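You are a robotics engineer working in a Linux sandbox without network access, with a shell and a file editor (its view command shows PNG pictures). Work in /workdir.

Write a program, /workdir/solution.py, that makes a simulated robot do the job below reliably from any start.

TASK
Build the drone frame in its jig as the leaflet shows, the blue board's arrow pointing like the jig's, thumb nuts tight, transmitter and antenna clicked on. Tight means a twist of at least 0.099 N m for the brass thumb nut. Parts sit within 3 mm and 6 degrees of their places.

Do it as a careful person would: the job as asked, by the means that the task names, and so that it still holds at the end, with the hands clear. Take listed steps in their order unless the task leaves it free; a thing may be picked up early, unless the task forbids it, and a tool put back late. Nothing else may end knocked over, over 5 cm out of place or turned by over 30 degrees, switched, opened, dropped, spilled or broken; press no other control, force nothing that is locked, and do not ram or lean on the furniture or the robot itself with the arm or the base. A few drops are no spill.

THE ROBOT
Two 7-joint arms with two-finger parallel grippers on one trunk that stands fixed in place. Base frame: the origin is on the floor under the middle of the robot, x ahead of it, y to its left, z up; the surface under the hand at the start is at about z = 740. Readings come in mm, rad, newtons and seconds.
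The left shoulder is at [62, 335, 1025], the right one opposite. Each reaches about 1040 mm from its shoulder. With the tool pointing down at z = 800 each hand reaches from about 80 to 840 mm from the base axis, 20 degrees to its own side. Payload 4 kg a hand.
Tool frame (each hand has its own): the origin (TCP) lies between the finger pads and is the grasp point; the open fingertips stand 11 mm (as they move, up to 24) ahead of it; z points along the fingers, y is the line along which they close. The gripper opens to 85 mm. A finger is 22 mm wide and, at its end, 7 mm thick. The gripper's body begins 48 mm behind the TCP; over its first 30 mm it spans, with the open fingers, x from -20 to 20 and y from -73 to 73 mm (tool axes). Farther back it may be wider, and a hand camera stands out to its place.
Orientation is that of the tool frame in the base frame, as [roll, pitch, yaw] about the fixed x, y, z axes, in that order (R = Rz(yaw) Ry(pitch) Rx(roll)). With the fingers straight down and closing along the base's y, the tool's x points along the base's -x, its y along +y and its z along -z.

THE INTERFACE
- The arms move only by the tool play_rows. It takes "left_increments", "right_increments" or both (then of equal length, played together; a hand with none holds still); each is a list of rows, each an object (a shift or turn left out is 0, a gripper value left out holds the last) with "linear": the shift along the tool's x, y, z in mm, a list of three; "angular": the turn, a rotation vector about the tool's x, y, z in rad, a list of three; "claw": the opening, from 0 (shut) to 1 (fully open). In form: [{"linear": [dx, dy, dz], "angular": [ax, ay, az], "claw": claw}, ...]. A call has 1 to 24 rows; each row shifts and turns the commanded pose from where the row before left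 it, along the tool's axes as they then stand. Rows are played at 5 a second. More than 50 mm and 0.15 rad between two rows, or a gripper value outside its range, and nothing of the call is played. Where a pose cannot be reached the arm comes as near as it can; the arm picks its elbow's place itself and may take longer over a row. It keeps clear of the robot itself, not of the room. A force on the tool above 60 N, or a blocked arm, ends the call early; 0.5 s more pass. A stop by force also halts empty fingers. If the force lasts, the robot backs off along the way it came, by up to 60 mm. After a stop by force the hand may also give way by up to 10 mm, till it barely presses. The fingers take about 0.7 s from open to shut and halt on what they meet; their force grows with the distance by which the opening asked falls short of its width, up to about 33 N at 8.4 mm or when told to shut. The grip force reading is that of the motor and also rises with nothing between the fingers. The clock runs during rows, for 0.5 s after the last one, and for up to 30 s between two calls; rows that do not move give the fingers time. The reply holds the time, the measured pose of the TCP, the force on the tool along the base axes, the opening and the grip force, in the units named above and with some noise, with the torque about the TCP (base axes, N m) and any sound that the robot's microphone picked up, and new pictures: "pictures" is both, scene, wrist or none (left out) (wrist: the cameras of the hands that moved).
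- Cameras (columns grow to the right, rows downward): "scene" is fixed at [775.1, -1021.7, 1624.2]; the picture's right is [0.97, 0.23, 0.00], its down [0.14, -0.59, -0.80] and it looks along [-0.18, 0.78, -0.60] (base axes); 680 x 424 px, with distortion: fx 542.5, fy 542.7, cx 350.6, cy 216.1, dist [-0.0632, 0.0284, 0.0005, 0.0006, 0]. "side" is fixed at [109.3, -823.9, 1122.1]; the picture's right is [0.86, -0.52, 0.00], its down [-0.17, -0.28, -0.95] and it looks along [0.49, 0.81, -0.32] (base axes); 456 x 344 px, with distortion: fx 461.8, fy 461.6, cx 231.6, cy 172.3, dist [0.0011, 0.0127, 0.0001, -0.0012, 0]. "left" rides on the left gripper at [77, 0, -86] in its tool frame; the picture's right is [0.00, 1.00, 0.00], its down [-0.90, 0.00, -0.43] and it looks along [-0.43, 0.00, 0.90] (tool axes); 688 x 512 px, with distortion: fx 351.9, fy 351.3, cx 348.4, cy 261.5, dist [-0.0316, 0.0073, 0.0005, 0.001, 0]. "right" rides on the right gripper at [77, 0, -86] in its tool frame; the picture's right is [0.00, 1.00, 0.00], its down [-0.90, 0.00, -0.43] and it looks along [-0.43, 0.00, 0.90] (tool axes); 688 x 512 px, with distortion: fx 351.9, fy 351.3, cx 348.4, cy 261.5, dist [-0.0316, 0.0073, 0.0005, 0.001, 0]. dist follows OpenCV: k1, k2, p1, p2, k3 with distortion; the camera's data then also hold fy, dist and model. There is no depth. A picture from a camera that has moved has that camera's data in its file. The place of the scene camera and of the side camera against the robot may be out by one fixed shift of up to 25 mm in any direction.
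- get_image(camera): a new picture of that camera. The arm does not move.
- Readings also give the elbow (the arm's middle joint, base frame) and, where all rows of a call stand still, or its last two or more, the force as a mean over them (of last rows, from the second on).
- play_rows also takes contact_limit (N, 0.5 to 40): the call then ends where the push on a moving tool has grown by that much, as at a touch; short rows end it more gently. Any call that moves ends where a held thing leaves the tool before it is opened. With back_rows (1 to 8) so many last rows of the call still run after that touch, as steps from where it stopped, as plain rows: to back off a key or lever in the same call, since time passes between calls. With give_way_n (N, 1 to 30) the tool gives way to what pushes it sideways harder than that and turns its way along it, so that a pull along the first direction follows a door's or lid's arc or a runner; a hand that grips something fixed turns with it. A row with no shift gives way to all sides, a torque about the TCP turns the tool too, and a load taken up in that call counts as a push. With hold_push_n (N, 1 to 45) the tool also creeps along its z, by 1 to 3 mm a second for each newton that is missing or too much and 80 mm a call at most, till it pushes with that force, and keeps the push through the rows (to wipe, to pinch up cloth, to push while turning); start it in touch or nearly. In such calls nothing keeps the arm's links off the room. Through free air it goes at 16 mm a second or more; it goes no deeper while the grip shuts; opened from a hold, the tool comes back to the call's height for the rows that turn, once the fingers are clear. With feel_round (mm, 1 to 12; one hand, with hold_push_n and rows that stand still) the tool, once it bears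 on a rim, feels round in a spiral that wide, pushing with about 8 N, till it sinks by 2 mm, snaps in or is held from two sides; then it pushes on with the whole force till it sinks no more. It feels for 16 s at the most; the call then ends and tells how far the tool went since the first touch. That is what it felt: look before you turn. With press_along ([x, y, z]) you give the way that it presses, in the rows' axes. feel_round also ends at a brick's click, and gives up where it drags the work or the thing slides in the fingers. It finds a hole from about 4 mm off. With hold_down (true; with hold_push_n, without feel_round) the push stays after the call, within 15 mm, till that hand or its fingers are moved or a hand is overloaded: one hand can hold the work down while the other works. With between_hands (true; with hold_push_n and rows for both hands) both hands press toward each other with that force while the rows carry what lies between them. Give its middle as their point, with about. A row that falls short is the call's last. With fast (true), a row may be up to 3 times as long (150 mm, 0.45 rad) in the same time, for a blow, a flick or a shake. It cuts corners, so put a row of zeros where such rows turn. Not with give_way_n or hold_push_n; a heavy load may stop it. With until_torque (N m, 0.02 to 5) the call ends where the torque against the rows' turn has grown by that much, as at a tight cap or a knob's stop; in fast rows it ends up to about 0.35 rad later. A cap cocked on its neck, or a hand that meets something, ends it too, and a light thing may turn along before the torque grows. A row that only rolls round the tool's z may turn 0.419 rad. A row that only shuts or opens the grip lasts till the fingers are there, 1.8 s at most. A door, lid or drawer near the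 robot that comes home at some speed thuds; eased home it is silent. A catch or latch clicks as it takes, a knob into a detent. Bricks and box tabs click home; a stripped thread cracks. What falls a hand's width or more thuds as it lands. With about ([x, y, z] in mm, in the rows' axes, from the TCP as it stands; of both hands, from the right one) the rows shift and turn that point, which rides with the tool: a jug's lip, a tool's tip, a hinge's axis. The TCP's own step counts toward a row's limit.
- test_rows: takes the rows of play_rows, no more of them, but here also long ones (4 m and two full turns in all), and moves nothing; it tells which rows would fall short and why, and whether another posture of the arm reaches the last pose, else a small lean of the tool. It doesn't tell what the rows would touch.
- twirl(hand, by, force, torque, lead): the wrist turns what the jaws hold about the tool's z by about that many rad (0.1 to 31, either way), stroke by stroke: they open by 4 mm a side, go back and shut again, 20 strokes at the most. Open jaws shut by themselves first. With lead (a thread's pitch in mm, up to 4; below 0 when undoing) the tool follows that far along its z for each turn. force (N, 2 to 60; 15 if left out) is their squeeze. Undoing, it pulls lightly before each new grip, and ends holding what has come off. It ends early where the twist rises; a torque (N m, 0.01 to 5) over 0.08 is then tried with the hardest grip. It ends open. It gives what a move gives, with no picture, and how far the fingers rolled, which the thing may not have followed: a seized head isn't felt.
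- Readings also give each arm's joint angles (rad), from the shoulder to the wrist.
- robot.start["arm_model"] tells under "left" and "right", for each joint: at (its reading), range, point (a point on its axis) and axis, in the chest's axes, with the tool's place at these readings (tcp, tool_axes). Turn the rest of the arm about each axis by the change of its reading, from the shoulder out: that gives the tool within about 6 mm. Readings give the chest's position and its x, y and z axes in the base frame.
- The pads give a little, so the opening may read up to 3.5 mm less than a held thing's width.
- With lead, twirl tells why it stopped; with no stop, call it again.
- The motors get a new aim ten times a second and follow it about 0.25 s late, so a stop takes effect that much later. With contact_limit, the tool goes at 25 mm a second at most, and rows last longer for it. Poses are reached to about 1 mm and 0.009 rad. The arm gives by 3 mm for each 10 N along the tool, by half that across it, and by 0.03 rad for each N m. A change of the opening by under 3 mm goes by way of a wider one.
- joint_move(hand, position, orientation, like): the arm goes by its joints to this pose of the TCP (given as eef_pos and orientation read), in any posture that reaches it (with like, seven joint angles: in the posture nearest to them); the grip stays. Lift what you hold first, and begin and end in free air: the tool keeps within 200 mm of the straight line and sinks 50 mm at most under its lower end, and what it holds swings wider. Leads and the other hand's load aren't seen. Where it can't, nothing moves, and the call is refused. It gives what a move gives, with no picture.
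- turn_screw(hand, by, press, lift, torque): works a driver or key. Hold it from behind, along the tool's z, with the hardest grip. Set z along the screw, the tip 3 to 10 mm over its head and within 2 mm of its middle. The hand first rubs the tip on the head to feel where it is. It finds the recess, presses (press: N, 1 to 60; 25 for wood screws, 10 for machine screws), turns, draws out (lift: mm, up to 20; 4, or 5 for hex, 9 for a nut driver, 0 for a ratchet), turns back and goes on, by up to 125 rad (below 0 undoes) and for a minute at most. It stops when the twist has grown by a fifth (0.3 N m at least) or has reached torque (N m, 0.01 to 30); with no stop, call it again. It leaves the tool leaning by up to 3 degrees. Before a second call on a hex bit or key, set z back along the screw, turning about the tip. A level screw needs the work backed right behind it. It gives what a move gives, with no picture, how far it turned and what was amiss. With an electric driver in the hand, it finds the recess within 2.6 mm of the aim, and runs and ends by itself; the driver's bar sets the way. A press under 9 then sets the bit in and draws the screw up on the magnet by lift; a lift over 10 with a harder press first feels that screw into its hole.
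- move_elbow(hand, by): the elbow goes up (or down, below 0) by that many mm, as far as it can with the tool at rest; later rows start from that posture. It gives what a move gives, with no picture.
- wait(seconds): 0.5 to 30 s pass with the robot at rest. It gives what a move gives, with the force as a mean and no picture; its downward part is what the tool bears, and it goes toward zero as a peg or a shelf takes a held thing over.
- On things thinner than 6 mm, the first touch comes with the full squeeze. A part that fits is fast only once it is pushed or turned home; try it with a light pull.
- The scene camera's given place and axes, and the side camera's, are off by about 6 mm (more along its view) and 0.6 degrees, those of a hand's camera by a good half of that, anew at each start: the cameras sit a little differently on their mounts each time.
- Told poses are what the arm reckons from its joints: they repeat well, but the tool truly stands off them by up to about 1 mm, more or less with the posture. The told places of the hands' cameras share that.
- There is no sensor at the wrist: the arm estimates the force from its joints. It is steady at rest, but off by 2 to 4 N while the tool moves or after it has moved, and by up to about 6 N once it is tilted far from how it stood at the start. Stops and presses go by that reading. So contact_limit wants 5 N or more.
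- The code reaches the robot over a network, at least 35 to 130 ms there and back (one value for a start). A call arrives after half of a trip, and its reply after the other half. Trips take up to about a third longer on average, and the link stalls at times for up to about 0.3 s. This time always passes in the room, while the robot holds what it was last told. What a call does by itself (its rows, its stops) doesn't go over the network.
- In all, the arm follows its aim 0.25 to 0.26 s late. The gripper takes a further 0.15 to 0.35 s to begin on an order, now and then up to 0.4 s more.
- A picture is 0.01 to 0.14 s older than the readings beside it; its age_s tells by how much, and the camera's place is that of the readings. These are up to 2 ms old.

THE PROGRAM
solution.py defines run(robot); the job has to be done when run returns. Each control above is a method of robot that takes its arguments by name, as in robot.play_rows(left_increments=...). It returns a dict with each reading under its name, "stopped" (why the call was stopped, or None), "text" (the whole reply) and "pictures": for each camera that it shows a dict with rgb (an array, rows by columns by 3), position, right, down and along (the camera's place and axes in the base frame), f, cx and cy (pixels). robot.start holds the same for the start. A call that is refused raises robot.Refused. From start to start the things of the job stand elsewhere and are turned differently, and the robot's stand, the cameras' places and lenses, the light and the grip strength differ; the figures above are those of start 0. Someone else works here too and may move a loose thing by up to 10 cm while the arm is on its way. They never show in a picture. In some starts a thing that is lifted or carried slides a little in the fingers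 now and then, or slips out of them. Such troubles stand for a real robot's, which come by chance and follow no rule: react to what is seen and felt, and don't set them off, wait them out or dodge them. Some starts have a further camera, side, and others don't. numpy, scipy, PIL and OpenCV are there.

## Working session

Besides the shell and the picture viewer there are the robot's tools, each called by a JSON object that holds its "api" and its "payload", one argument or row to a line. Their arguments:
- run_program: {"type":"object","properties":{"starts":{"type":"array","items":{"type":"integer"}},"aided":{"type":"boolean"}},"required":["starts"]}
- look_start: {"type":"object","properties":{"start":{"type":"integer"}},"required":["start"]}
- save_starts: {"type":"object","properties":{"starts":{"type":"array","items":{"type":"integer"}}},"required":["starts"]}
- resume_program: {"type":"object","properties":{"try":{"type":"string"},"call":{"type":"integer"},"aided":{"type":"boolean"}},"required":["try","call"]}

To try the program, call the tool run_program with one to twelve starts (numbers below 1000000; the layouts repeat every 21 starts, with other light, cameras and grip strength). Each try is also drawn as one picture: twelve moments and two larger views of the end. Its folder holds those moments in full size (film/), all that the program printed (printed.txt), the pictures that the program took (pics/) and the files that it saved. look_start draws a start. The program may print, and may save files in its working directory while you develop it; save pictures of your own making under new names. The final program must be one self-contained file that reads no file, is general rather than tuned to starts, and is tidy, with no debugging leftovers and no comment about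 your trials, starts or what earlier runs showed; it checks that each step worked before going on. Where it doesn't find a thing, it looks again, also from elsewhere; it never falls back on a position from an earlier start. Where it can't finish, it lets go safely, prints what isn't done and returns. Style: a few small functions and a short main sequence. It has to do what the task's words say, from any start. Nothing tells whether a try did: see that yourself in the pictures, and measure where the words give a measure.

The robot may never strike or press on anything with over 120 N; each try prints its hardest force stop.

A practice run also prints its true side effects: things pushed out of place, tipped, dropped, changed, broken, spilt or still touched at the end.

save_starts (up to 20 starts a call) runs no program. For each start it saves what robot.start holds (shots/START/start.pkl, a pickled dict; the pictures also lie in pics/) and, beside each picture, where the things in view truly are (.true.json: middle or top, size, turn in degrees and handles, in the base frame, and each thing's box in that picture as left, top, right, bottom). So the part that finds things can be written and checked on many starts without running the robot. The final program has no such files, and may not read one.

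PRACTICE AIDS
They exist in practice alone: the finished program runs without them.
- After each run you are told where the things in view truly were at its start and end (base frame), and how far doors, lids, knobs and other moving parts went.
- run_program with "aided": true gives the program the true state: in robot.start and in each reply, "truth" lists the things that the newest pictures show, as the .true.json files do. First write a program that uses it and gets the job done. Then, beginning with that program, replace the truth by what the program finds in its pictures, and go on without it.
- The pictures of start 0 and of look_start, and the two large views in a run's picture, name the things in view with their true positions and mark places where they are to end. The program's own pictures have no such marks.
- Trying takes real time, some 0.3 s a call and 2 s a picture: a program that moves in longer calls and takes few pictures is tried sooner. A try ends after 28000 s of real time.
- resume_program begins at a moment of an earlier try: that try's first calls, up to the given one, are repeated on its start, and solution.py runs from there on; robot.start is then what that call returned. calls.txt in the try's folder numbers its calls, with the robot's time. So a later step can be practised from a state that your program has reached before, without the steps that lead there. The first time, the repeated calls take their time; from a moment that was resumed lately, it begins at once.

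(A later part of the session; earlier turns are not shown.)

{"api": "run_program", "payload": {
  "starts": [147,148,149,152,153,154,157,159,162,165,166,167]
}}

```text
start 147: the program ran to its end; ended at 1827 s after 814 calls; force stops 0; side effects: none; picture: runs/018_start147/film.png
truly, at the start (base frame, mm): bottom plate middle [419.0, 146.0, 770.0], turned -169.0 degrees; middle plate middle [455.0, 264.0, 751.0], turned 174.0 degrees; top plate middle [673.0, 354.0, 754.0], turned -92.0 degrees; orange motor arm middle [515.0, -140.0, 757.0], turned -88.0 degrees; orange motor arm middle [595.0, -119.0, 757.0], turned -120.0 degrees; silver motor arm middle [362.0, -96.0, 757.0], turned -68.0 degrees; silver motor arm middle [688.0, -138.0, 757.0], turned -92.0 degrees; purple spacer middle [654.0, -377.0, 755.0], turned -144.0 degrees; purple spacer middle [792.0, -128.0, 755.0], turned 69.0 degrees; purple spacer middle [455.0, -277.0, 763.0], turned -1.0 degrees; purple spacer middle [670.0, 24.0, 764.0], turned -99.0 degrees; red speed controller middle [508.0, 450.0, 754.0], turned -72.0 degrees; blue flight controller middle [342.0, 457.0, 744.0], turned -177.0 degrees; orange camera middle [787.0, 471.0, 750.0], turned -151.0 degrees; brass thumb nut middle [760.0, -348.0, 745.0], turned -49.0 degrees; brass thumb nut middle [352.0, -318.0, 745.0], turned 34.0 degrees
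truly, at the end (base frame, mm): bottom plate middle [589.0, 100.0, 789.0], turned -90.0 degrees; middle plate middle [588.0, 100.0, 783.0], turned -90.0 degrees; top plate middle [588.0, 100.0, 805.0], turned 90.0 degrees; orange motor arm middle [537.0, 30.0, 784.0], turned -139.0 degrees; orange motor arm middle [641.0, 32.0, 784.0], turned -39.0 degrees; silver motor arm middle [536.0, 168.0, 784.0], turned 140.0 degrees; silver motor arm middle [641.0, 169.0, 784.0], turned 40.0 degrees; purple spacer middle [567.0, 58.0, 789.0], turned -98.0 degrees; purple spacer middle [609.0, 142.0, 789.0], turned 134.0 degrees; purple spacer middle [567.0, 142.0, 789.0], turned 68.0 degrees; purple spacer middle [609.0, 58.0, 789.0], turned -134.0 degrees; red speed controller middle [588.0, 100.0, 777.0], turned -90.0 degrees; blue flight controller middle [588.0, 100.0, 785.0], turned -90.0 degrees; orange camera middle [588.0, 46.0, 784.0], turned -90.0 degrees; brass thumb nut middle [567.0, 58.0, 811.0], turned -31.0 degrees; brass thumb nut middle [568.0, 142.0, 811.0], turned 32.0 degrees
The frame is built.

start 148: the program ran to its end; ended at 704 s after 447 calls; force stops 0; side effects: fr mid is still touched; picture: runs/018_start148/film.png
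truly, at the start (base frame, mm): bottom plate middle [382.0, 196.0, 765.0], turned -47.0 degrees; middle plate middle [633.0, 220.0, 765.0], turned 23.0 degrees; top plate middle [659.0, 241.0, 754.0], turned -78.0 degrees; orange motor arm middle [401.0, 36.0, 757.0], turned 100.0 degrees; orange motor arm middle [548.0, -324.0, 757.0], turned 26.0 degrees; silver motor arm middle [388.0, -102.0, 757.0], turned -22.0 degrees; silver motor arm middle [652.0, -283.0, 757.0], turned -83.0 degrees; purple spacer middle [402.0, -316.0, 755.0], turned -159.0 degrees; purple spacer middle [710.0, -278.0, 755.0], turned -41.0 degrees; purple spacer middle [671.0, -373.0, 755.0], turned -116.0 degrees; purple spacer middle [625.0, -444.0, 763.0], turned 15.0 degrees; red speed controller middle [469.0, 373.0, 754.0], turned -88.0 degrees; blue flight controller middle [749.0, 93.0, 744.0], turned -64.0 degrees; orange camera middle [793.0, 185.0, 750.0], turned 8.0 degrees; brass thumb nut middle [638.0, -56.0, 754.0], turned -69.0 degrees; brass thumb nut middle [397.0, -210.0, 745.0], turned -46.0 degrees
truly, at the end (base frame, mm): bottom plate middle [353.0, -71.0, 765.0], turned 19.0 degrees; middle plate middle [346.0, -74.0, 783.0], turned 18.0 degrees; top plate middle [376.0, -54.0, 786.0], turned -82.0 degrees; orange motor arm middle [398.0, 3.0, 759.0], turned 72.0 degrees; orange motor arm middle [420.0, -113.0, 759.0], turned -61.0 degrees; silver motor arm middle [295.0, -24.0, 759.0], turned 106.0 degrees; silver motor arm middle [336.0, -143.0, 759.0], turned -67.0 degrees; purple spacer middle [402.0, -316.0, 755.0], turned -159.0 degrees; purple spacer middle [710.0, -278.0, 755.0], turned -41.0 degrees; purple spacer middle [671.0, -373.0, 755.0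], turned -116.0 degrees; purple spacer middle [625.0, -444.0, 763.0], turned 15.0 degrees; red speed controller middle [469.0, 373.0, 754.0], turned -88.0 degrees; blue flight controller middle [749.0, 93.0, 744.0], turned -64.0 degrees; orange camera middle [793.0, 185.0, 750.0], turned 8.0 degrees; brass thumb nut middle [345.0, 50.0, 745.0], turned -8.0 degrees; brass thumb nut middle [397.0, -210.0, 745.0], turned -46.0 degrees
Not finished: the left arm was stopped. Still to fit: middle plate, transmitter, red board, blue board, spacer, spacer, spacer, spacer, camera, top plate, nut, nut, nut, nut, antenna

start 149: the program ran to its end; ended at 2776 s after 1256 calls; force stops 0; side effects: none; picture: runs/018_start149/film.png
truly, at the start (base frame, mm): bottom plate middle [452.0, 237.0, 770.0], turned 2.0 degrees; middle plate middle [677.0, 336.0, 764.0], turned -163.0 degrees; top plate middle [722.0, 372.0, 754.0], turned -91.0 degrees; orange motor arm middle [606.0, -320.0, 757.0], turned -180.0 degrees; orange motor arm middle [463.0, 103.0, 757.0], turned 91.0 degrees; silver motor arm middle [611.0, -119.0, 757.0], turned -94.0 degrees; silver motor arm middle [788.0, -167.0, 757.0], turned -6.0 degrees; purple spacer middle [526.0, -270.0, 755.0], turned 9.0 degrees; purple spacer middle [616.0, -232.0, 763.0], turned -147.0 degrees; purple spacer middle [336.0, -163.0, 755.0], turned 170.0 degrees; purple spacer middle [669.0, -55.0, 755.0], turned 61.0 degrees; red speed controller middle [460.0, 493.0, 754.0], turned -89.0 degrees; blue flight controller middle [722.0, 474.0, 744.0], turned -157.0 degrees; orange camera middle [371.0, 389.0, 750.0], turned 101.0 degrees; brass thumb nut middle [445.0, -26.0, 745.0], turned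 -102.0 degrees; brass thumb nut middle [421.0, -86.0, 745.0], turned 153.0 degrees
truly, at the end (base frame, mm): bottom plate middle [638.0, 101.0, 789.0], turned 90.0 degrees; middle plate middle [371.0, 75.0, 753.0], turned -158.0 degrees; top plate middle [412.0, 116.0, 742.0], turned -86.0 degrees; orange motor arm middle [587.0, 30.0, 784.0], turned -136.0 degrees; orange motor arm middle [692.0, 33.0, 784.0], turned -38.0 degrees; silver motor arm middle [691.0, 169.0, 784.0], turned 40.0 degrees; silver motor arm middle [587.0, 171.0, 784.0], turned 137.0 degrees; purple spacer middle [526.0, -270.0, 755.0], turned 9.0 degrees; purple spacer middle [616.0, -232.0, 763.0], turned -147.0 degrees; purple spacer middle [336.0, -163.0, 755.0], turned 170.0 degrees; purple spacer middle [669.0, -55.0, 755.0], turned 61.0 degrees; red speed controller middle [460.0, 493.0, 754.0], turned -89.0 degrees; blue flight controller middle [722.0, 474.0, 744.0], turned -157.0 degrees; orange camera middle [371.0, 389.0, 750.0], turned 101.0 degrees; brass thumb nut middle [445.0, -26.0, 745.0], turned -102.0 degrees; brass thumb nut middle [421.0, -86.0, 745.0], turned 153.0 degrees
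Not finished: the middle plate does not go on. Still to fit: middle plate, transmitter, red board, blue board, spacer, spacer, spacer, spacer, camera, top plate, nut, nut, nut, nut, antenna

start 152: the program ran to its end; ended at 648 s after 357 calls; force stops 0; side effects: fr mid is still touched; fr top is still touched; picture: runs/018_start152/film.png
truly, at the start (base frame, mm): bottom plate middle [499.0, 244.0, 772.0], turned 38.0 degrees; middle plate middle [716.0, 281.0, 765.0], turned 104.0 degrees; top plate middle [717.0, 330.0, 754.0], turned -89.0 degrees; orange motor arm middle [611.0, -172.0, 757.0], turned 93.0 degrees; orange motor arm middle [381.0, 59.0, 757.0], turned 54.0 degrees; silver motor arm middle [414.0, -96.0, 757.0], turned -17.0 degrees; silver motor arm middle [690.0, -160.0, 757.0], turned -97.0 degrees; purple spacer middle [406.0, -232.0, 755.0], turned 18.0 degrees; purple spacer middle [496.0, -399.0, 755.0], turned -95.0 degrees; purple spacer middle [350.0, -202.0, 755.0], turned -137.0 degrees; purple spacer middle [627.0, -299.0, 763.0], turned 112.0 degrees; red speed controller middle [574.0, 459.0, 754.0], turned -99.0 degrees; blue flight controller middle [833.0, 413.0, 744.0], turned -115.0 degrees; orange camera middle [345.0, 344.0, 750.0], turned -17.0 degrees; brass thumb nut middle [765.0, -378.0, 745.0], turned -13.0 degrees; brass thumb nut middle [785.0, -182.0, 745.0], turned 91.0 degrees
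truly, at the end (base frame, mm): bottom plate middle [442.0, -45.0, 766.0], turned -162.0 degrees; middle plate middle [387.0, -81.0, 793.0], turned -1.0 degrees; top plate middle [434.0, -94.0, 807.0], turned 163.0 degrees; orange motor arm middle [434.0, -5.0, 761.0], turned 172.0 degrees; orange motor arm middle [455.0, -77.0, 760.0], turned -143.0 degrees; silver motor arm middle [391.0, -115.0, 759.0], turned -114.0 degrees; silver motor arm middle [353.0, -34.0, 762.0], turned 178.0 degrees; purple spacer middle [406.0, -232.0, 755.0], turned 18.0 degrees; purple spacer middle [496.0, -399.0, 755.0], turned -95.0 degrees; purple spacer middle [350.0, -202.0, 755.0], turned -137.0 degrees; purple spacer middle [627.0, -299.0, 763.0], turned 112.0 degrees; red speed controller middle [574.0, 459.0, 754.0], turned -99.0 degrees; blue flight controller middle [833.0, 413.0, 744.0], turned -115.0 degrees; orange camera middle [345.0, 344.0, 750.0], turned -17.0 degrees; brass thumb nut middle [765.0, -378.0, 745.0], turned -13.0 degrees; brass thumb nut middle [785.0, -182.0, 745.0], turned 91.0 degrees
Not finished: the left arm does not get there. Still to fit: silver arm, middle plate, transmitter, red board, blue board, spacer, spacer, spacer, spacer, camera, top plate, nut, nut, nut, nut, antenna

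start 153: the program ran to its end; ended at 1693 s after 720 calls; force stops 0; side effects: none; picture: runs/018_start153/film.png
truly, at the start (base frame, mm): bottom plate middle [426.0, 128.0, 771.0], turned -95.0 degrees; middle plate middle [546.0, 167.0, 763.0], turned 102.0 degrees; top plate middle [672.0, 145.0, 754.0], turned -90.0 degrees; orange motor arm middle [688.0, -262.0, 757.0], turned -111.0 degrees; orange motor arm middle [400.0, -153.0, 757.0], turned 26.0 degrees; silver motor arm middle [430.0, -64.0, 757.0], turned -9.0 degrees; silver motor arm middle [765.0, -252.0, 757.0], turned 93.0 degrees; purple spacer middle [631.0, -171.0, 764.0], turned -14.0 degrees; purple spacer middle [491.0, -145.0, 755.0], turned -150.0 degrees; purple spacer middle [795.0, -367.0, 755.0], turned 16.0 degrees; purple spacer middle [515.0, -294.0, 755.0], turned -101.0 degrees; red speed controller middle [548.0, 313.0, 754.0], turned -91.0 degrees; blue flight controller middle [740.0, 338.0, 744.0], turned -78.0 degrees; orange camera middle [959.0, 233.0, 750.0], turned -35.0 degrees; brass thumb nut middle [513.0, -398.0, 753.0], turned 76.0 degrees; brass thumb nut middle [724.0, -519.0, 745.0], turned -37.0 degrees
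truly, at the end (base frame, mm): bottom plate middle [638.0, -49.0, 789.0], turned -90.0 degrees; middle plate middle [638.0, -50.0, 783.0], turned -90.0 degrees; top plate middle [638.0, -50.0, 805.0], turned -90.0 degrees; orange motor arm middle [691.0, -118.0, 784.0], turned -40.0 degrees; orange motor arm middle [586.0, -118.0, 784.0], turned -140.0 degrees; silver motor arm middle [690.0, 20.0, 784.0], turned 41.0 degrees; silver motor arm middle [585.0, 19.0, 784.0], turned 140.0 degrees; purple spacer middle [659.0, -92.0, 789.0], turned -44.0 degrees; purple spacer middle [659.0, -8.0, 789.0], turned -134.0 degrees; purple spacer middle [617.0, -91.0, 789.0], turned 34.0 degrees; purple spacer middle [617.0, -8.0, 789.0], turned -87.0 degrees; red speed controller middle [638.0, -50.0, 777.0], turned -90.0 degrees; blue flight controller middle [638.0, -50.0, 785.0], turned -90.0 degrees; orange camera middle [638.0, -104.0, 784.0], turned -90.0 degrees; brass thumb nut middle [659.0, -7.0, 811.0], turned 61.0 degrees; brass thumb nut middle [617.0, -91.0, 811.0], turned -46.0 degrees
The frame is built.

start 154: the program ran to its end; ended at 836 s after 471 calls; force stops 0; side effects: fr mid is still touched; picture: runs/018_start154/film.png
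truly, at the start (base frame, mm): bottom plate middle [455.0, 236.0, 765.0], turned 84.0 degrees; middle plate middle [724.0, 339.0, 764.0], turned -18.0 degrees; top plate middle [764.0, 332.0, 754.0], turned -103.0 degrees; orange motor arm middle [352.0, -297.0, 757.0], turned 54.0 degrees; orange motor arm middle [653.0, -112.0, 757.0], turned -45.0 degrees; silver motor arm middle [694.0, -377.0, 757.0], turned 20.0 degrees; silver motor arm middle [426.0, -1.0, 757.0], turned 141.0 degrees; purple spacer middle [720.0, -304.0, 763.0], turned 3.0 degrees; purple spacer middle [582.0, -339.0, 755.0], turned -134.0 degrees; purple spacer middle [496.0, -131.0, 755.0], turned 89.0 degrees; purple spacer middle [447.0, -213.0, 755.0], turned 162.0 degrees; red speed controller middle [523.0, 498.0, 754.0], turned -113.0 degrees; blue flight controller middle [722.0, 233.0, 749.0], turned -165.0 degrees; orange camera middle [838.0, 484.0, 750.0], turned -7.0 degrees; brass thumb nut middle [488.0, -340.0, 745.0], turned 120.0 degrees; brass thumb nut middle [733.0, -215.0, 747.0], turned 43.0 degrees
truly, at the end (base frame, mm): bottom plate middle [482.0, 104.0, 771.0], turned -171.0 degrees; middle plate middle [412.0, -40.0, 967.0], turned 0.0 degrees; top plate middle [453.0, -34.0, 972.0], turned -84.0 degrees; orange motor arm middle [491.0, 68.0, 767.0], turned -152.0 degrees; orange motor arm middle [480.0, 138.0, 765.0], turned 174.0 degrees; silver motor arm middle [403.0, 73.0, 761.0], turned -176.0 degrees; silver motor arm middle [397.0, 109.0, 761.0], turned -169.0 degrees; purple spacer middle [720.0, -304.0, 763.0], turned 3.0 degrees; purple spacer middle [582.0, -339.0, 755.0], turned -134.0 degrees; purple spacer middle [496.0, -131.0, 755.0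], turned 89.0 degrees; purple spacer middle [447.0, -213.0, 755.0], turned 162.0 degrees; red speed controller middle [523.0, 498.0, 754.0], turned -113.0 degrees; blue flight controller middle [472.0, 48.0, 744.0], turned -178.0 degrees; orange camera middle [838.0, 484.0, 750.0], turned -7.0 degrees; brass thumb nut middle [488.0, -340.0, 745.0], turned 120.0 degrees; brass thumb nut middle [781.0, -45.0, 745.0], turned 25.0 degrees
Not finished: the left arm does not get there. Still to fit: middle plate, transmitter, red board, blue board, spacer, spacer, spacer, spacer, camera, top plate, nut, nut, nut, nut, antenna

start 157: the program ran to its end; ended at 691 s after 407 calls; force stops 0; side effects: none; picture: runs/018_start157/film.png
truly, at the start (base frame, mm): bottom plate middle [389.0, 275.0, 777.0], turned -158.0 degrees; middle plate middle [585.0, 260.0, 765.0], turned -164.0 degrees; top plate middle [599.0, 308.0, 754.0], turned -81.0 degrees; orange motor arm middle [392.0, 35.0, 757.0], turned 114.0 degrees; orange motor arm middle [464.0, -179.0, 757.0], turned 0.0 degrees; silver motor arm middle [692.0, -157.0, 757.0], turned -52.0 degrees; silver motor arm middle [865.0, -249.0, 757.0], turned -153.0 degrees; purple spacer middle [635.0, -292.0, 763.0], turned -154.0 degrees; purple spacer middle [556.0, -174.0, 755.0], turned 149.0 degrees; purple spacer middle [479.0, -9.0, 755.0], turned 59.0 degrees; purple spacer middle [731.0, -416.0, 755.0], turned 135.0 degrees; red speed controller middle [589.0, 423.0, 754.0], turned -98.0 degrees; blue flight controller middle [983.0, 415.0, 744.0], turned 124.0 degrees; orange camera middle [812.0, 335.0, 750.0], turned -102.0 degrees; brass thumb nut middle [618.0, -125.0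, 745.0], turned 90.0 degrees; brass thumb nut middle [771.0, -308.0, 745.0], turned 44.0 degrees
truly, at the end (base frame, mm): bottom plate middle [434.0, -50.0, 771.0], turned 37.0 degrees; middle plate middle [430.0, -42.0, 786.0], turned 37.0 degrees; top plate middle [434.0, -91.0, 802.0], turned 121.0 degrees; orange motor arm middle [439.0, 33.0, 767.0], turned 112.0 degrees; orange motor arm middle [468.0, -81.0, 764.0], turned -107.0 degrees; silver motor arm middle [398.0, -98.0, 762.0], turned -76.0 degrees; silver motor arm middle [430.0, -130.0, 763.0], turned -66.0 degrees; purple spacer middle [635.0, -292.0, 763.0], turned -154.0 degrees; purple spacer middle [556.0, -174.0, 755.0], turned 149.0 degrees; purple spacer middle [465.0, -1.0, 745.0], turned 136.0 degrees; purple spacer middle [731.0, -416.0, 755.0], turned 135.0 degrees; red speed controller middle [589.0, 423.0, 754.0], turned -98.0 degrees; blue flight controller middle [983.0, 415.0, 744.0], turned 124.0 degrees; orange camera middle [812.0, 335.0, 750.0], turned -102.0 degrees; brass thumb nut middle [618.0, -125.0, 745.0], turned 90.0 degrees; brass thumb nut middle [771.0, -308.0, 745.0], turned 44.0 degrees
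Not finished: the middle plate slipped out of the fingers. Still to fit: middle plate, transmitter, red board, blue board, spacer, spacer, spacer, spacer, camera, top plate, nut, nut, nut, nut, antenna

start 159: the program did not end by itself; ended at 191 s after 170 calls; force stops 0; side effects: none; picture: runs/018_start159/film.png
truly, at the start (base frame, mm): bottom plate middle [517.0, 19.0, 773.0], turned 133.0 degrees; middle plate middle [719.0, 130.0, 764.0], turned 132.0 degrees; top plate middle [752.0, 189.0, 754.0], turned -86.0 degrees; orange motor arm middle [785.0, -272.0, 757.0], turned 95.0 degrees; orange motor arm middle [416.0, -404.0, 757.0], turned -126.0 degrees; silver motor arm middle [630.0, -289.0, 757.0], turned 81.0 degrees; silver motor arm middle [701.0, -262.0, 757.0], turned 95.0 degrees; purple spacer middle [426.0, -295.0, 755.0], turned -74.0 degrees; purple spacer middle [617.0, -148.0, 764.0], turned 9.0 degrees; purple spacer middle [740.0, -541.0, 755.0], turned -17.0 degrees; purple spacer middle [589.0, -405.0, 763.0], turned -50.0 degrees; red speed controller middle [546.0, 345.0, 754.0], turned -104.0 degrees; blue flight controller middle [380.0, 111.0, 744.0], turned 80.0 degrees; orange camera middle [879.0, 244.0, 750.0], turned -48.0 degrees; brass thumb nut middle [396.0, -119.0, 745.0], turned 98.0 degrees; brass thumb nut middle [332.0, -185.0, 745.0], turned 78.0 degrees
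truly, at the end (base frame, mm): bottom plate middle [517.0, 19.0, 773.0], turned 133.0 degrees; middle plate middle [719.0, 130.0, 764.0], turned 132.0 degrees; top plate middle [752.0, 189.0, 754.0], turned -86.0 degrees; orange motor arm middle [785.0, -272.0, 757.0], turned 95.0 degrees; orange motor arm middle [416.0, -404.0, 757.0], turned -126.0 degrees; silver motor arm middle [630.0, -289.0, 757.0], turned 81.0 degrees; silver motor arm middle [701.0, -262.0, 757.0], turned 95.0 degrees; purple spacer middle [426.0, -295.0, 755.0], turned -74.0 degrees; purple spacer middle [617.0, -148.0, 764.0], turned 9.0 degrees; purple spacer middle [740.0, -541.0, 755.0], turned -17.0 degrees; purple spacer middle [589.0, -405.0, 763.0], turned -50.0 degrees; red speed controller middle [546.0, 345.0, 754.0], turned -104.0 degrees; blue flight controller middle [380.0, 111.0, 744.0], turned 80.0 degrees; orange camera middle [879.0, 244.0, 750.0], turned -48.0 degrees; brass thumb nut middle [396.0, -119.0, 745.0], turned 98.0 degrees; brass thumb nut middle [332.0, -185.0, 745.0], turned 78.0 degrees

start 162: the program ran to its end; ended at 1912 s after 891 calls; force stops 0; side effects: none; picture: runs/018_start162/film.png
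truly, at the start (base frame, mm): bottom plate middle [460.0, 244.0, 765.0], turned -90.0 degrees; middle plate middle [507.0, 39.0, 757.0], turned -90.0 degrees; top plate middle [734.0, 294.0, 754.0], turned -79.0 degrees; orange motor arm middle [391.0, -205.0, 757.0], turned -98.0 degrees; orange motor arm middle [765.0, 51.0, 757.0], turned 86.0 degrees; silver motor arm middle [599.0, -182.0, 757.0], turned 87.0 degrees; silver motor arm middle [686.0, -201.0, 757.0], turned -50.0 degrees; purple spacer middle [819.0, -354.0, 755.0], turned 168.0 degrees; purple spacer middle [693.0, -3.0, 764.0], turned -49.0 degrees; purple spacer middle [490.0, -187.0, 755.0], turned -15.0 degrees; purple spacer middle [444.0, -36.0, 755.0], turned -12.0 degrees; red speed controller middle [435.0, 441.0, 754.0], turned -119.0 degrees; blue flight controller middle [560.0, 271.0, 752.0], turned 68.0 degrees; orange camera middle [875.0, 406.0, 750.0], turned 143.0 degrees; brass thumb nut middle [601.0, 102.0, 754.0], turned 143.0 degrees; brass thumb nut middle [742.0, -396.0, 745.0], turned -129.0 degrees
truly, at the end (base frame, mm): bottom plate middle [638.0, 50.0, 789.0], turned -90.0 degrees; middle plate middle [638.0, 50.0, 783.0], turned -90.0 degrees; top plate middle [638.0, 50.0, 805.0], turned -90.0 degrees; orange motor arm middle [586.0, -20.0, 784.0], turned -138.0 degrees; orange motor arm middle [691.0, -18.0, 784.0], turned -40.0 degrees; silver motor arm middle [690.0, 120.0, 784.0], turned 42.0 degrees; silver motor arm middle [586.0, 119.0, 784.0], turned 140.0 degrees; purple spacer middle [617.0, 8.0, 789.0], turned 180.0 degrees; purple spacer middle [659.0, 8.0, 789.0], turned 45.0 degrees; purple spacer middle [618.0, 92.0, 789.0], turned -17.0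 degrees; purple spacer middle [659.0, 92.0, 789.0], turned 1.0 degrees; red speed controller middle [638.0, 50.0, 777.0], turned 180.0 degrees; blue flight controller middle [638.0, 50.0, 785.0], turned -90.0 degrees; orange camera middle [638.0, -5.0, 784.0], turned -91.0 degrees; brass thumb nut middle [659.0, 92.0, 811.0], turned 122.0 degrees; brass thumb nut middle [617.0, 8.0, 811.0], turned -174.0 degrees
The frame is built.

start 165: the program ran to its end; ended at 3144 s after 1546 calls; force stops 1, the hardest at 69 N; side effects: none; picture: runs/018_start165/film.png
truly, at the start (base frame, mm): bottom plate middle [495.0, 96.0, 765.0], turned -91.0 degrees; middle plate middle [761.0, 112.0, 765.0], turned 98.0 degrees; top plate middle [747.0, 156.0, 754.0], turned -94.0 degrees; orange motor arm middle [412.0, -66.0, 757.0], turned 6.0 degrees; orange motor arm middle [668.0, -297.0, 757.0], turned -86.0 degrees; silver motor arm middle [580.0, -286.0, 757.0], turned -51.0 degrees; silver motor arm middle [772.0, -297.0, 757.0], turned -78.0 degrees; purple spacer middle [448.0, -416.0, 755.0], turned -151.0 degrees; purple spacer middle [769.0, -475.0, 763.0], turned 117.0 degrees; purple spacer middle [712.0, -360.0, 755.0], turned -108.0 degrees; purple spacer middle [508.0, -276.0, 755.0], turned -84.0 degrees; red speed controller middle [496.0, 365.0, 754.0], turned -102.0 degrees; blue flight controller middle [461.0, 259.0, 744.0], turned -36.0 degrees; orange camera middle [833.0, 299.0, 750.0], turned 106.0 degrees; brass thumb nut middle [582.0, -520.0, 745.0], turned 162.0 degrees; brass thumb nut middle [742.0, -168.0, 754.0], turned -154.0 degrees
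truly, at the end (base frame, mm): bottom plate middle [646.0, -53.0, 792.0], turned -56.0 degrees; middle plate middle [346.0, 0.0, 753.0], turned -90.0 degrees; top plate middle [354.0, -46.0, 742.0], turned 79.0 degrees; orange motor arm middle [422.0, -125.0, 757.0], turned -158.0 degrees; orange motor arm middle [371.0, 124.0, 757.0], turned 158.0 degrees; silver motor arm middle [648.0, 37.0, 788.0], turned 78.0 degrees; silver motor arm middle [614.0, -71.0, 786.0], turned -78.0 degrees; purple spacer middle [448.0, -416.0, 755.0], turned -151.0 degrees; purple spacer middle [769.0, -475.0, 763.0], turned 117.0 degrees; purple spacer middle [712.0, -360.0, 755.0], turned -108.0 degrees; purple spacer middle [508.0, -276.0, 755.0], turned -84.0 degrees; red speed controller middle [496.0, 365.0, 754.0], turned -102.0 degrees; blue flight controller middle [461.0, 259.0, 744.0], turned -36.0 degrees; orange camera middle [833.0, 299.0, 750.0], turned 106.0 degrees; brass thumb nut middle [582.0, -520.0, 745.0], turned 162.0 degrees; brass thumb nut middle [421.0, 50.0, 745.0], turned -81.0 degrees
Not finished: the orange arm does not go on. Still to fit: orange arm, orange arm, middle plate, transmitter, red board, blue board, spacer, spacer, spacer, spacer, camera, top plate, nut, nut, nut, nut, antenna

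start 166: the program ran to its end; ended at 968 s after 525 calls; force stops 0; side effects: fr mid is still touched; picture: runs/018_start166/film.png
truly, at the start (base frame, mm): bottom plate middle [436.0, 299.0, 765.0], turned 77.0 degrees; middle plate middle [683.0, 186.0, 764.0], turned -134.0 degrees; top plate middle [732.0, 249.0, 756.0], turned -87.0 degrees; orange motor arm middle [555.0, -190.0, 757.0], turned 160.0 degrees; orange motor arm middle [649.0, -233.0, 757.0], turned -91.0 degrees; silver motor arm middle [404.0, -17.0, 757.0], turned -90.0 degrees; silver motor arm middle [802.0, -279.0, 757.0], turned 2.0 degrees; purple spacer middle [414.0, -235.0, 755.0], turned 36.0 degrees; purple spacer middle [792.0, -386.0, 755.0], turned 110.0 degrees; purple spacer middle [718.0, -19.0, 764.0], turned 154.0 degrees; purple spacer middle [362.0, -263.0, 755.0], turned -78.0 degrees; red speed controller middle [569.0, 364.0, 754.0], turned -90.0 degrees; blue flight controller middle [558.0, 256.0, 753.0], turned -139.0 degrees; orange camera middle [907.0, 432.0, 750.0], turned -28.0 degrees; brass thumb nut middle [556.0, -137.0, 747.0], turned 179.0 degrees; brass thumb nut middle [701.0, 56.0, 754.0], turned 70.0 degrees
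truly, at the end (base frame, mm): bottom plate middle [391.0, -12.0, 776.0], turned 126.0 degrees; middle plate middle [392.0, -14.0, 793.0], turned -58.0 degrees; top plate middle [344.0, 51.0, 791.0], turned -12.0 degrees; orange motor arm middle [468.0, -29.0, 766.0], turned 13.0 degrees; orange motor arm middle [437.0, -55.0, 774.0], turned 7.0 degrees; silver motor arm middle [424.0, 26.0, 770.0], turned -12.0 degrees; silver motor arm middle [374.0, 39.0, 774.0], turned 50.0 degrees; purple spacer middle [414.0, -235.0, 755.0], turned 36.0 degrees; purple spacer middle [792.0, -386.0, 755.0], turned 110.0 degrees; purple spacer middle [718.0, -19.0, 764.0], turned 155.0 degrees; purple spacer middle [362.0, -263.0, 755.0], turned -78.0 degrees; red speed controller middle [569.0, 364.0, 754.0], turned -90.0 degrees; blue flight controller middle [559.0, 256.0, 753.0], turned -139.0 degrees; orange camera middle [907.0, 432.0, 750.0], turned -28.0 degrees; brass thumb nut middle [560.0, -153.0, 745.0], turned -164.0 degrees; brass thumb nut middle [466.0, -15.0, 747.0], turned 2.0 degrees
Not finished: the left arm does not get there. Still to fit: middle plate, transmitter, red board, blue board, spacer, spacer, spacer, spacer, camera, top plate, nut, nut, nut, nut, antenna

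start 167: the program ran to its end; ended at 1100 s after 760 calls; force stops 0; side effects: none; picture: runs/018_start167/film.png
truly, at the start (base frame, mm): bottom plate middle [385.0, 259.0, 765.0], turned -34.0 degrees; middle plate middle [652.0, 315.0, 765.0], turned -155.0 degrees; top plate middle [653.0, 325.0, 754.0], turned -82.0 degrees; orange motor arm middle [399.0, -46.0, 757.0], turned 0.0 degrees; orange motor arm middle [719.0, -142.0, 757.0], turned 0.0 degrees; silver motor arm middle [600.0, -141.0, 757.0], turned -75.0 degrees; silver motor arm middle [420.0, 47.0, 757.0], turned 49.0 degrees; purple spacer middle [655.0, -356.0, 755.0], turned 130.0 degrees; purple spacer middle [820.0, -160.0, 755.0], turned -105.0 degrees; purple spacer middle [745.0, -340.0, 755.0], turned 120.0 degrees; purple spacer middle [573.0, -45.0, 755.0], turned 137.0 degrees; red speed controller middle [449.0, 507.0, 754.0], turned -86.0 degrees; blue flight controller middle [675.0, 466.0, 744.0], turned 94.0 degrees; orange camera middle [794.0, 370.0, 750.0], turned 168.0 degrees; brass thumb nut middle [807.0, -326.0, 745.0], turned 88.0 degrees; brass thumb nut middle [752.0, -80.0, 745.0], turned -101.0 degrees
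truly, at the end (base frame, mm): bottom plate middle [638.0, 101.0, 789.0], turned 90.0 degrees; middle plate middle [377.0, 16.0, 753.0], turned -118.0 degrees; top plate middle [371.0, 24.0, 742.0], turned -45.0 degrees; orange motor arm middle [585.0, 31.0, 784.0], turned -139.0 degrees; orange motor arm middle [690.0, 32.0, 784.0], turned -40.0 degrees; silver motor arm middle [583.0, 167.0, 784.0], turned 143.0 degrees; silver motor arm middle [692.0, 167.0, 784.0], turned 37.0 degrees; purple spacer middle [339.0, -12.0, 758.0], turned 151.0 degrees; purple spacer middle [415.0, 43.0, 759.0], turned -96.0 degrees; purple spacer middle [378.0, 63.0, 758.0], turned 158.0 degrees; purple spacer middle [375.0, -31.0, 759.0], turned 61.0 degrees; red speed controller middle [377.0, 16.0, 748.0], turned -118.0 degrees; blue flight controller middle [377.0, 16.0, 755.0], turned -118.0 degrees; orange camera middle [351.0, -33.0, 753.0], turned -118.0 degrees; brass thumb nut middle [807.0, -326.0, 745.0], turned 88.0 degrees; brass thumb nut middle [752.0, -80.0, 745.0], turned -101.0 degrees
Not finished: the top plate is not where it was. Still to fit: top plate, nut, nut, nut, nut, antenna
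```

```bash
cd /workdir; tail -5 runs/018_start159/printed.txt; tail -3 runs/018_start159/log.txt | cut -c1-250; V=0 W=150 ./lg 149 | grep -n -m1 "STEP 5" ; V=1 W=170 ./lg 149 | awk '/STEP 5/{c++} c>=1 && c<3' | head -60; cat at
```

```text
  190.1    . l 6  [423.10 290.20 970.90 y0.0 l-0.1,0.1] e(0.91 0.35 -0.50 -0.09 0.06 0.00) g85.1 F[-0.6, -0.5, 0.4] q[0.6, 0.2, 0.6, 1.9, -0.2, 1.1, 0.1]  
  190.9    . l 1  [423.10 290.10 970.90 y0.0 l-0.0,0.1] e(0.27 0.01 -0.15 0.00 0.09 -0.00) g85.1 F[-0.1, -0.5, 0.4] q[0.6, 0.2, 0.6, 1.9, -0.2, 1.1, 0.1]  
  190.9    # picture 54
152:448.7 STEP 5 middle plate cpu 51
448.7 STEP 5 middle plate cpu 51
451.9 # picture 71
451.9 located <middle plate [677.71 335.16 753.67 y-162.9 t0.0,-0.0]> 0.63 [0.63, 0.66]
454.4 # picture 72
454.4 located <middle plate [677.69 335.15 753.31 y-162.8 t0.0,-0.1]> 0.54 [0.59, 0.62]
460.1 . l 5 {cl: 6} [682.00 320.50 782.40 y-72.7 l0.1,-0.4] g45.2 F[-0.1, -1.9, -0.5]
461.4 grasped [0.03, 0.0, 0.05]
465.8 # picture 73
465.8 held (-0.03 0.05 -0.32 -0.08 0.19 0.01) [0.47, 0.44]
465.8 off (0.69 -0.08 -7.20 -0.21 0.29 0.20)
467.8 # picture 74
467.8 held (0.41 0.14 -0.70 -0.28 0.09 -0.25) [0.43, 0.40]
467.8 off (-0.68 -0.31 -0.88 0.08 0.37 -0.01)
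477.2 . l 24 {cl: 8} [653.40 100.10 841.50 y-0.1 l0.2,0.4] g34.8 F[0.7, -1.0, -1.1] TOUCH6"}
477.2 short middle plate 41.93 (-0.21 -0.43 -41.93 0.07 -0.19 0.06)
494.3 . l 2 {hp: 9, fr: 3} [651.60 99.70 841.00 y-0.8 l0.5,-0.1] g34.8 F[1.0, -1.3, 4.8] {'the left went': [-1.6, -0.2, -0.2]}
496.7 . l 23 {cl: 8} [651.30 99.80 840.60 y-0.9 l0.3,0.3] g34.8 F[-0.4, -1.2, -1.4] TOUCH5"}
496.7 short middle plate 41.01 (1.86 -0.39 -41.01 -0.05 -0.13 0.81)
513.5 . l 2 {hp: 14, fr: 3} [651.90 95.60 834.40 y-3.0 l8.1,1.2] g34.4 F[0.5, 0.5, -1.9] stopped in row 2 (left hand): it sank and bears again, or is held from two sides;
515.9 . l 23 {cl: 8} [653.40 99.70 840.00 y-0.3 l0.8,0.4] g34.8 F[-0.9, -1.0, -0.7] TOUCH4"}
515.9 short middle plate 40.43 (-0.21 -0.36 -40.43 -0.51 -0.19 0.24)
533.1 . l 2 {hp: 20, fr: 3} [651.30 99.80 840.00 y1.5 l0.2,-0.4] g34.4 F[1.2, -3.1, 4.4] {'the left went': [-2.1, 0.4, 0.3]}
535.5 . l 23 {cl: 8} [652.00 100.00 839.70 y0.8 l0.5,0.8] g34.8 F[-0.2, -2.2, -0.2] TOUCH5"}
535.5 short middle plate 40.23 (1.39 -0.23 -40.23 -0.22 -0.59 -0.85)
538.1 # picture 75
538.1 held (-0.64 -0.42 -1.79 2.74 0.16 -0.34) [0.40, 0.39]
538.1 off (1.68 -2.19 -9.34 -2.37 0.44 -0.38)
540.2 # picture 76
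540.2 held (-0.05 -0.08 0.07 0.01 0.23 0.02) [0.47, 0.43]
540.2 off (-0.20 -0.41 -0.53 -0.14 0.32 0.39)
543.2 . l 24 {cl: 8} [655.10 101.00 841.70 y-0.2 l-2.0,0.7] g34.4 F[-0.4, 0.1, -1.7] TOUCH5"}
543.2 short middle plate 43.41 (-1.06 -0.39 -43.41 -0.42 -0.00 -0.12)
560.4 . l 2 {hp: 9, fr: 3} [656.00 103.30 841.80 y-1.1 l-2.0,0.6] g34.4 F[-3.2, -0.2, 6.2] {'the left went': [1.3, 3.0, -0.3]}
562.7 . l 23 {cl: 8} [654.60 101.70 842.10 y0.5 l-2.7,0.7] g34.8 F[-1.4, -0.8, -0.1] TOUCH4"}
562.7 short middle plate 43.82 (-0.57 -0.57 -43.82 0.27 -0.00 -0.88)
579.9 . l 2 {hp: 14, fr: 3} [656.90 101.40 841.90 y-0.6 l-2.4,0.5] g34.4 F[-0.2, -0.4, 6.0] {'the left went': [2.3, -0.1, -0.1]}
582.2 . l 24 {cl: 8} [654.10 100.80 842.20 y0.6 l-2.8,0.6] g34.4 F[0.3, -1.2, -0.8] TOUCH5"}
582.2 short middle plate 43.91 (-0.10 0.40 -43.91 0.38 0.06 -0.93)
599.4 . l 2 {hp: 20, fr: 3} [654.70 97.70 841.80 y-0.6 l-2.5,0.5] g34.4 F[1.3, 0.8, 4.3] {'the left went': [1.0, -2.3, -0.1]}
601.7 . l 24 {cl: 8} [654.60 97.80 841.60 y0.2 l-2.3,0.4] g34.4 F[-0.5, -0.3, -1.4] TOUCH5"}
601.7 short middle plate 43.25 (-0.67 3.04 -43.25 -0.19 0.23 -0.58)
601.7 TROUBLE the middle plate does not go on
604.1 . l 9 {cl: 15} [654.60 97.80 856.50 y0.2 l-2.3,0.4] g34.4 F[-0.6, -1.1, -3.0]
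609.2 # picture 77
609.2 held (0.01 0.07 -0.15 0.09 0.01 0.24) [0.45, 0.41]
612.3 . l 8 {cl: 6} [377.70 60.80 768.00 y-67.7 l-0.2,2.3] g34.4 F[-0.3, -0.5, 0.7] TOUCH7"}
619.5 # picture 78
621.8 # picture 79
624.3 # picture 80
626.6 # picture 81
626.6 again [<middle plate [371.70 74.66 740.93 y-156.2 t-0.4,-0.1]>]
626.6 STEP 5 middle plate cpu 58
633.0 # picture 82
633.0 located <middle plate [371.66 74.95 741.26 y-156.2 t-0.0,-0.0]> 0.57 [0.58, 0.59]
637.0 # picture 83
637.0 located <middle plate [371.58 74.77 741.08 y-156.2 t-0.5,-0.3]> 0.58 [0.59, 0.59]
640.9 . l 5 {cl: 6} [377.50 61.40 771.00 y-66.3 l-0.6,-0.6] g45.2 F[-0.9, -0.1, -1.1]
642.3 grasped [-0.12, -0.0, -0.62]
646.8 # picture 84
646.8 held (-0.03 0.12 -0.44 -0.11 -0.10 -0.13) [0.48, 0.44]
#!/usr/bin/env python
# at RUN:TIME[:k] ... : the (k-th) last picture up to that time, cropped about the jig/part (H=half width px)
from off import *
import sys,os
ims=[]
for a in sys.argv[1:]:
    run,t,*k=a.split(':')
    if '_' not in run: run=sorted(glob.glob(f'/workdir/runs/*_start{run}'))[-1].split('/')[-1]
    n=0; part=None; fresh=False
    for l in open(f'/workdir/runs/{run}/log.txt'):
        w=l.split()
        try: tt=float(w[0])
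        except: continue
        if tt>float(t)+.05: break
        if '# picture' in l: n=int(w[-1]); fresh=False
        if w[1] in('again','located','DROP') and '<' in l: part=parse(l); fresh=w[1]!='DROP'
    v=views(run,[n-int(k[0] if k else 0)])[0]; H=float(os.environ.get('H',0))
    c=part.middle if part else None
    ims.append(overlay(v,[part] if fresh and not os.environ.get('NO') else [],centre=c,half=H*350/norm(v.camera[:3,3]-c) if H else None,size=int(os.environ.get('S',400))))
grid(ims,int(os.environ.get('N',3)))Traceback (most recent call last):
  File "/workdir/./lg", line 21, in <module>
    print(re.sub(' +',' ',l.strip())[:W])
    ~~~~~^^^^^^^^^^^^^^^^^^^^^^^^^^^^^^^^
BrokenPipeError: [Errno 32] Broken pipe
```

View /workdir/runs/018_start149/film.png

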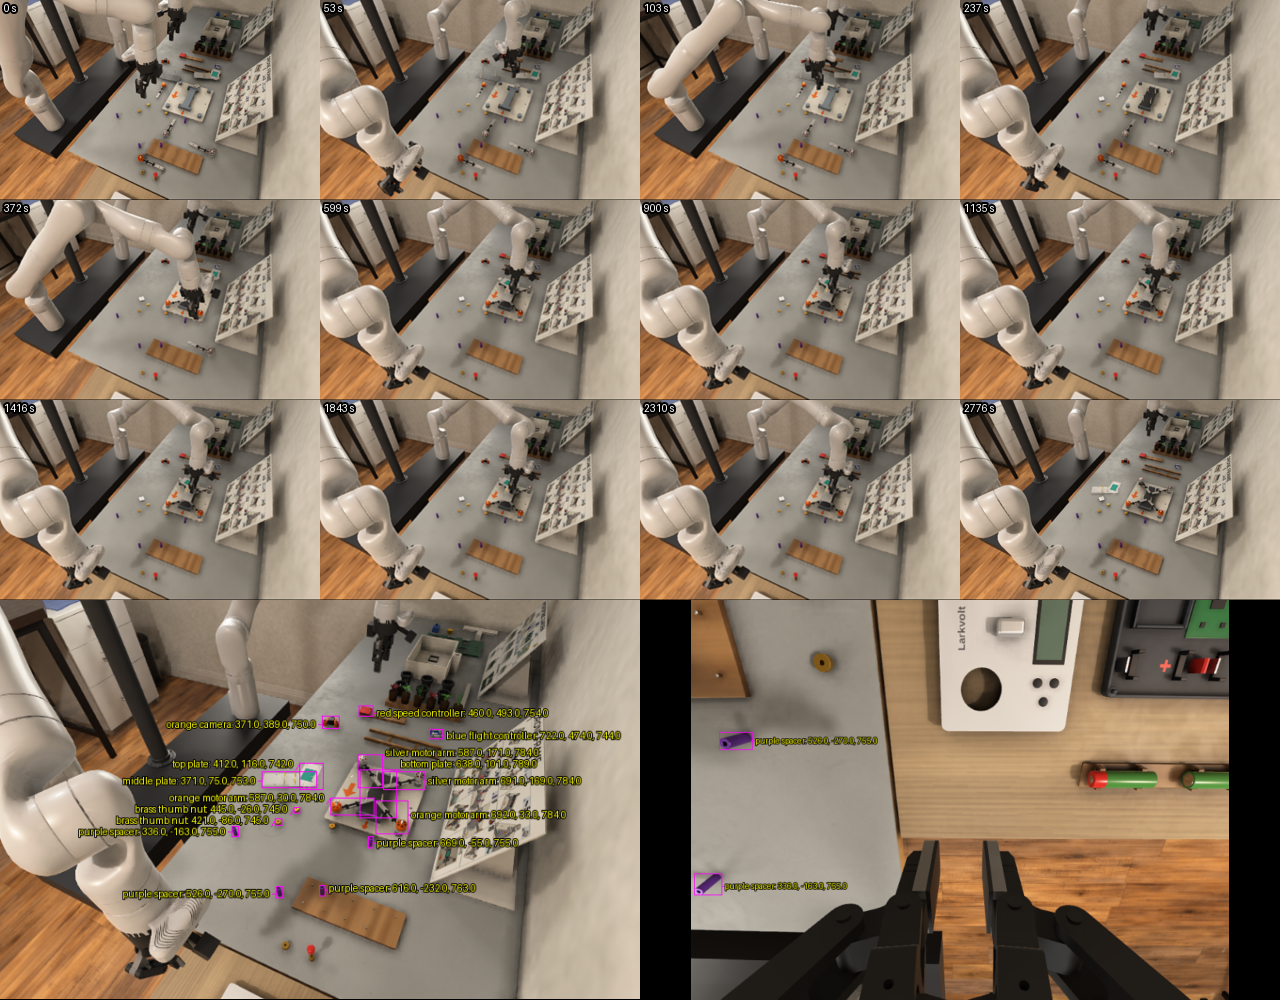

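```bash
cd /workdir && export OMP_NUM_THREADS=1 OPENBLAS_NUM_THREADS=1 && NO=1 S=640 N=2 ./at 149:451.9 149:454.4 149:467.8 149:637; cat runs/018_start159/printed.txt | tail; ls runs/018_start159 | head -20; tail -5 runs/018_start159/calls.txt | cut -c1-200
```

```text
calls.txt
film
film.png
log.txt
pics
printed.txt
solution.py
v001.pkl
v002.pkl
v003.pkl
v004.pkl
v005.pkl
v006.pkl
v007.pkl
v008.pkl
v009.pkl
v010.pkl
v011.pkl
v012.pkl
v013.pkl
166 188.3 s play_rows
167 188.4 s get_image
168 190.1 s play_rows
169 190.9 s play_rows
170 190.9 s get_image
```

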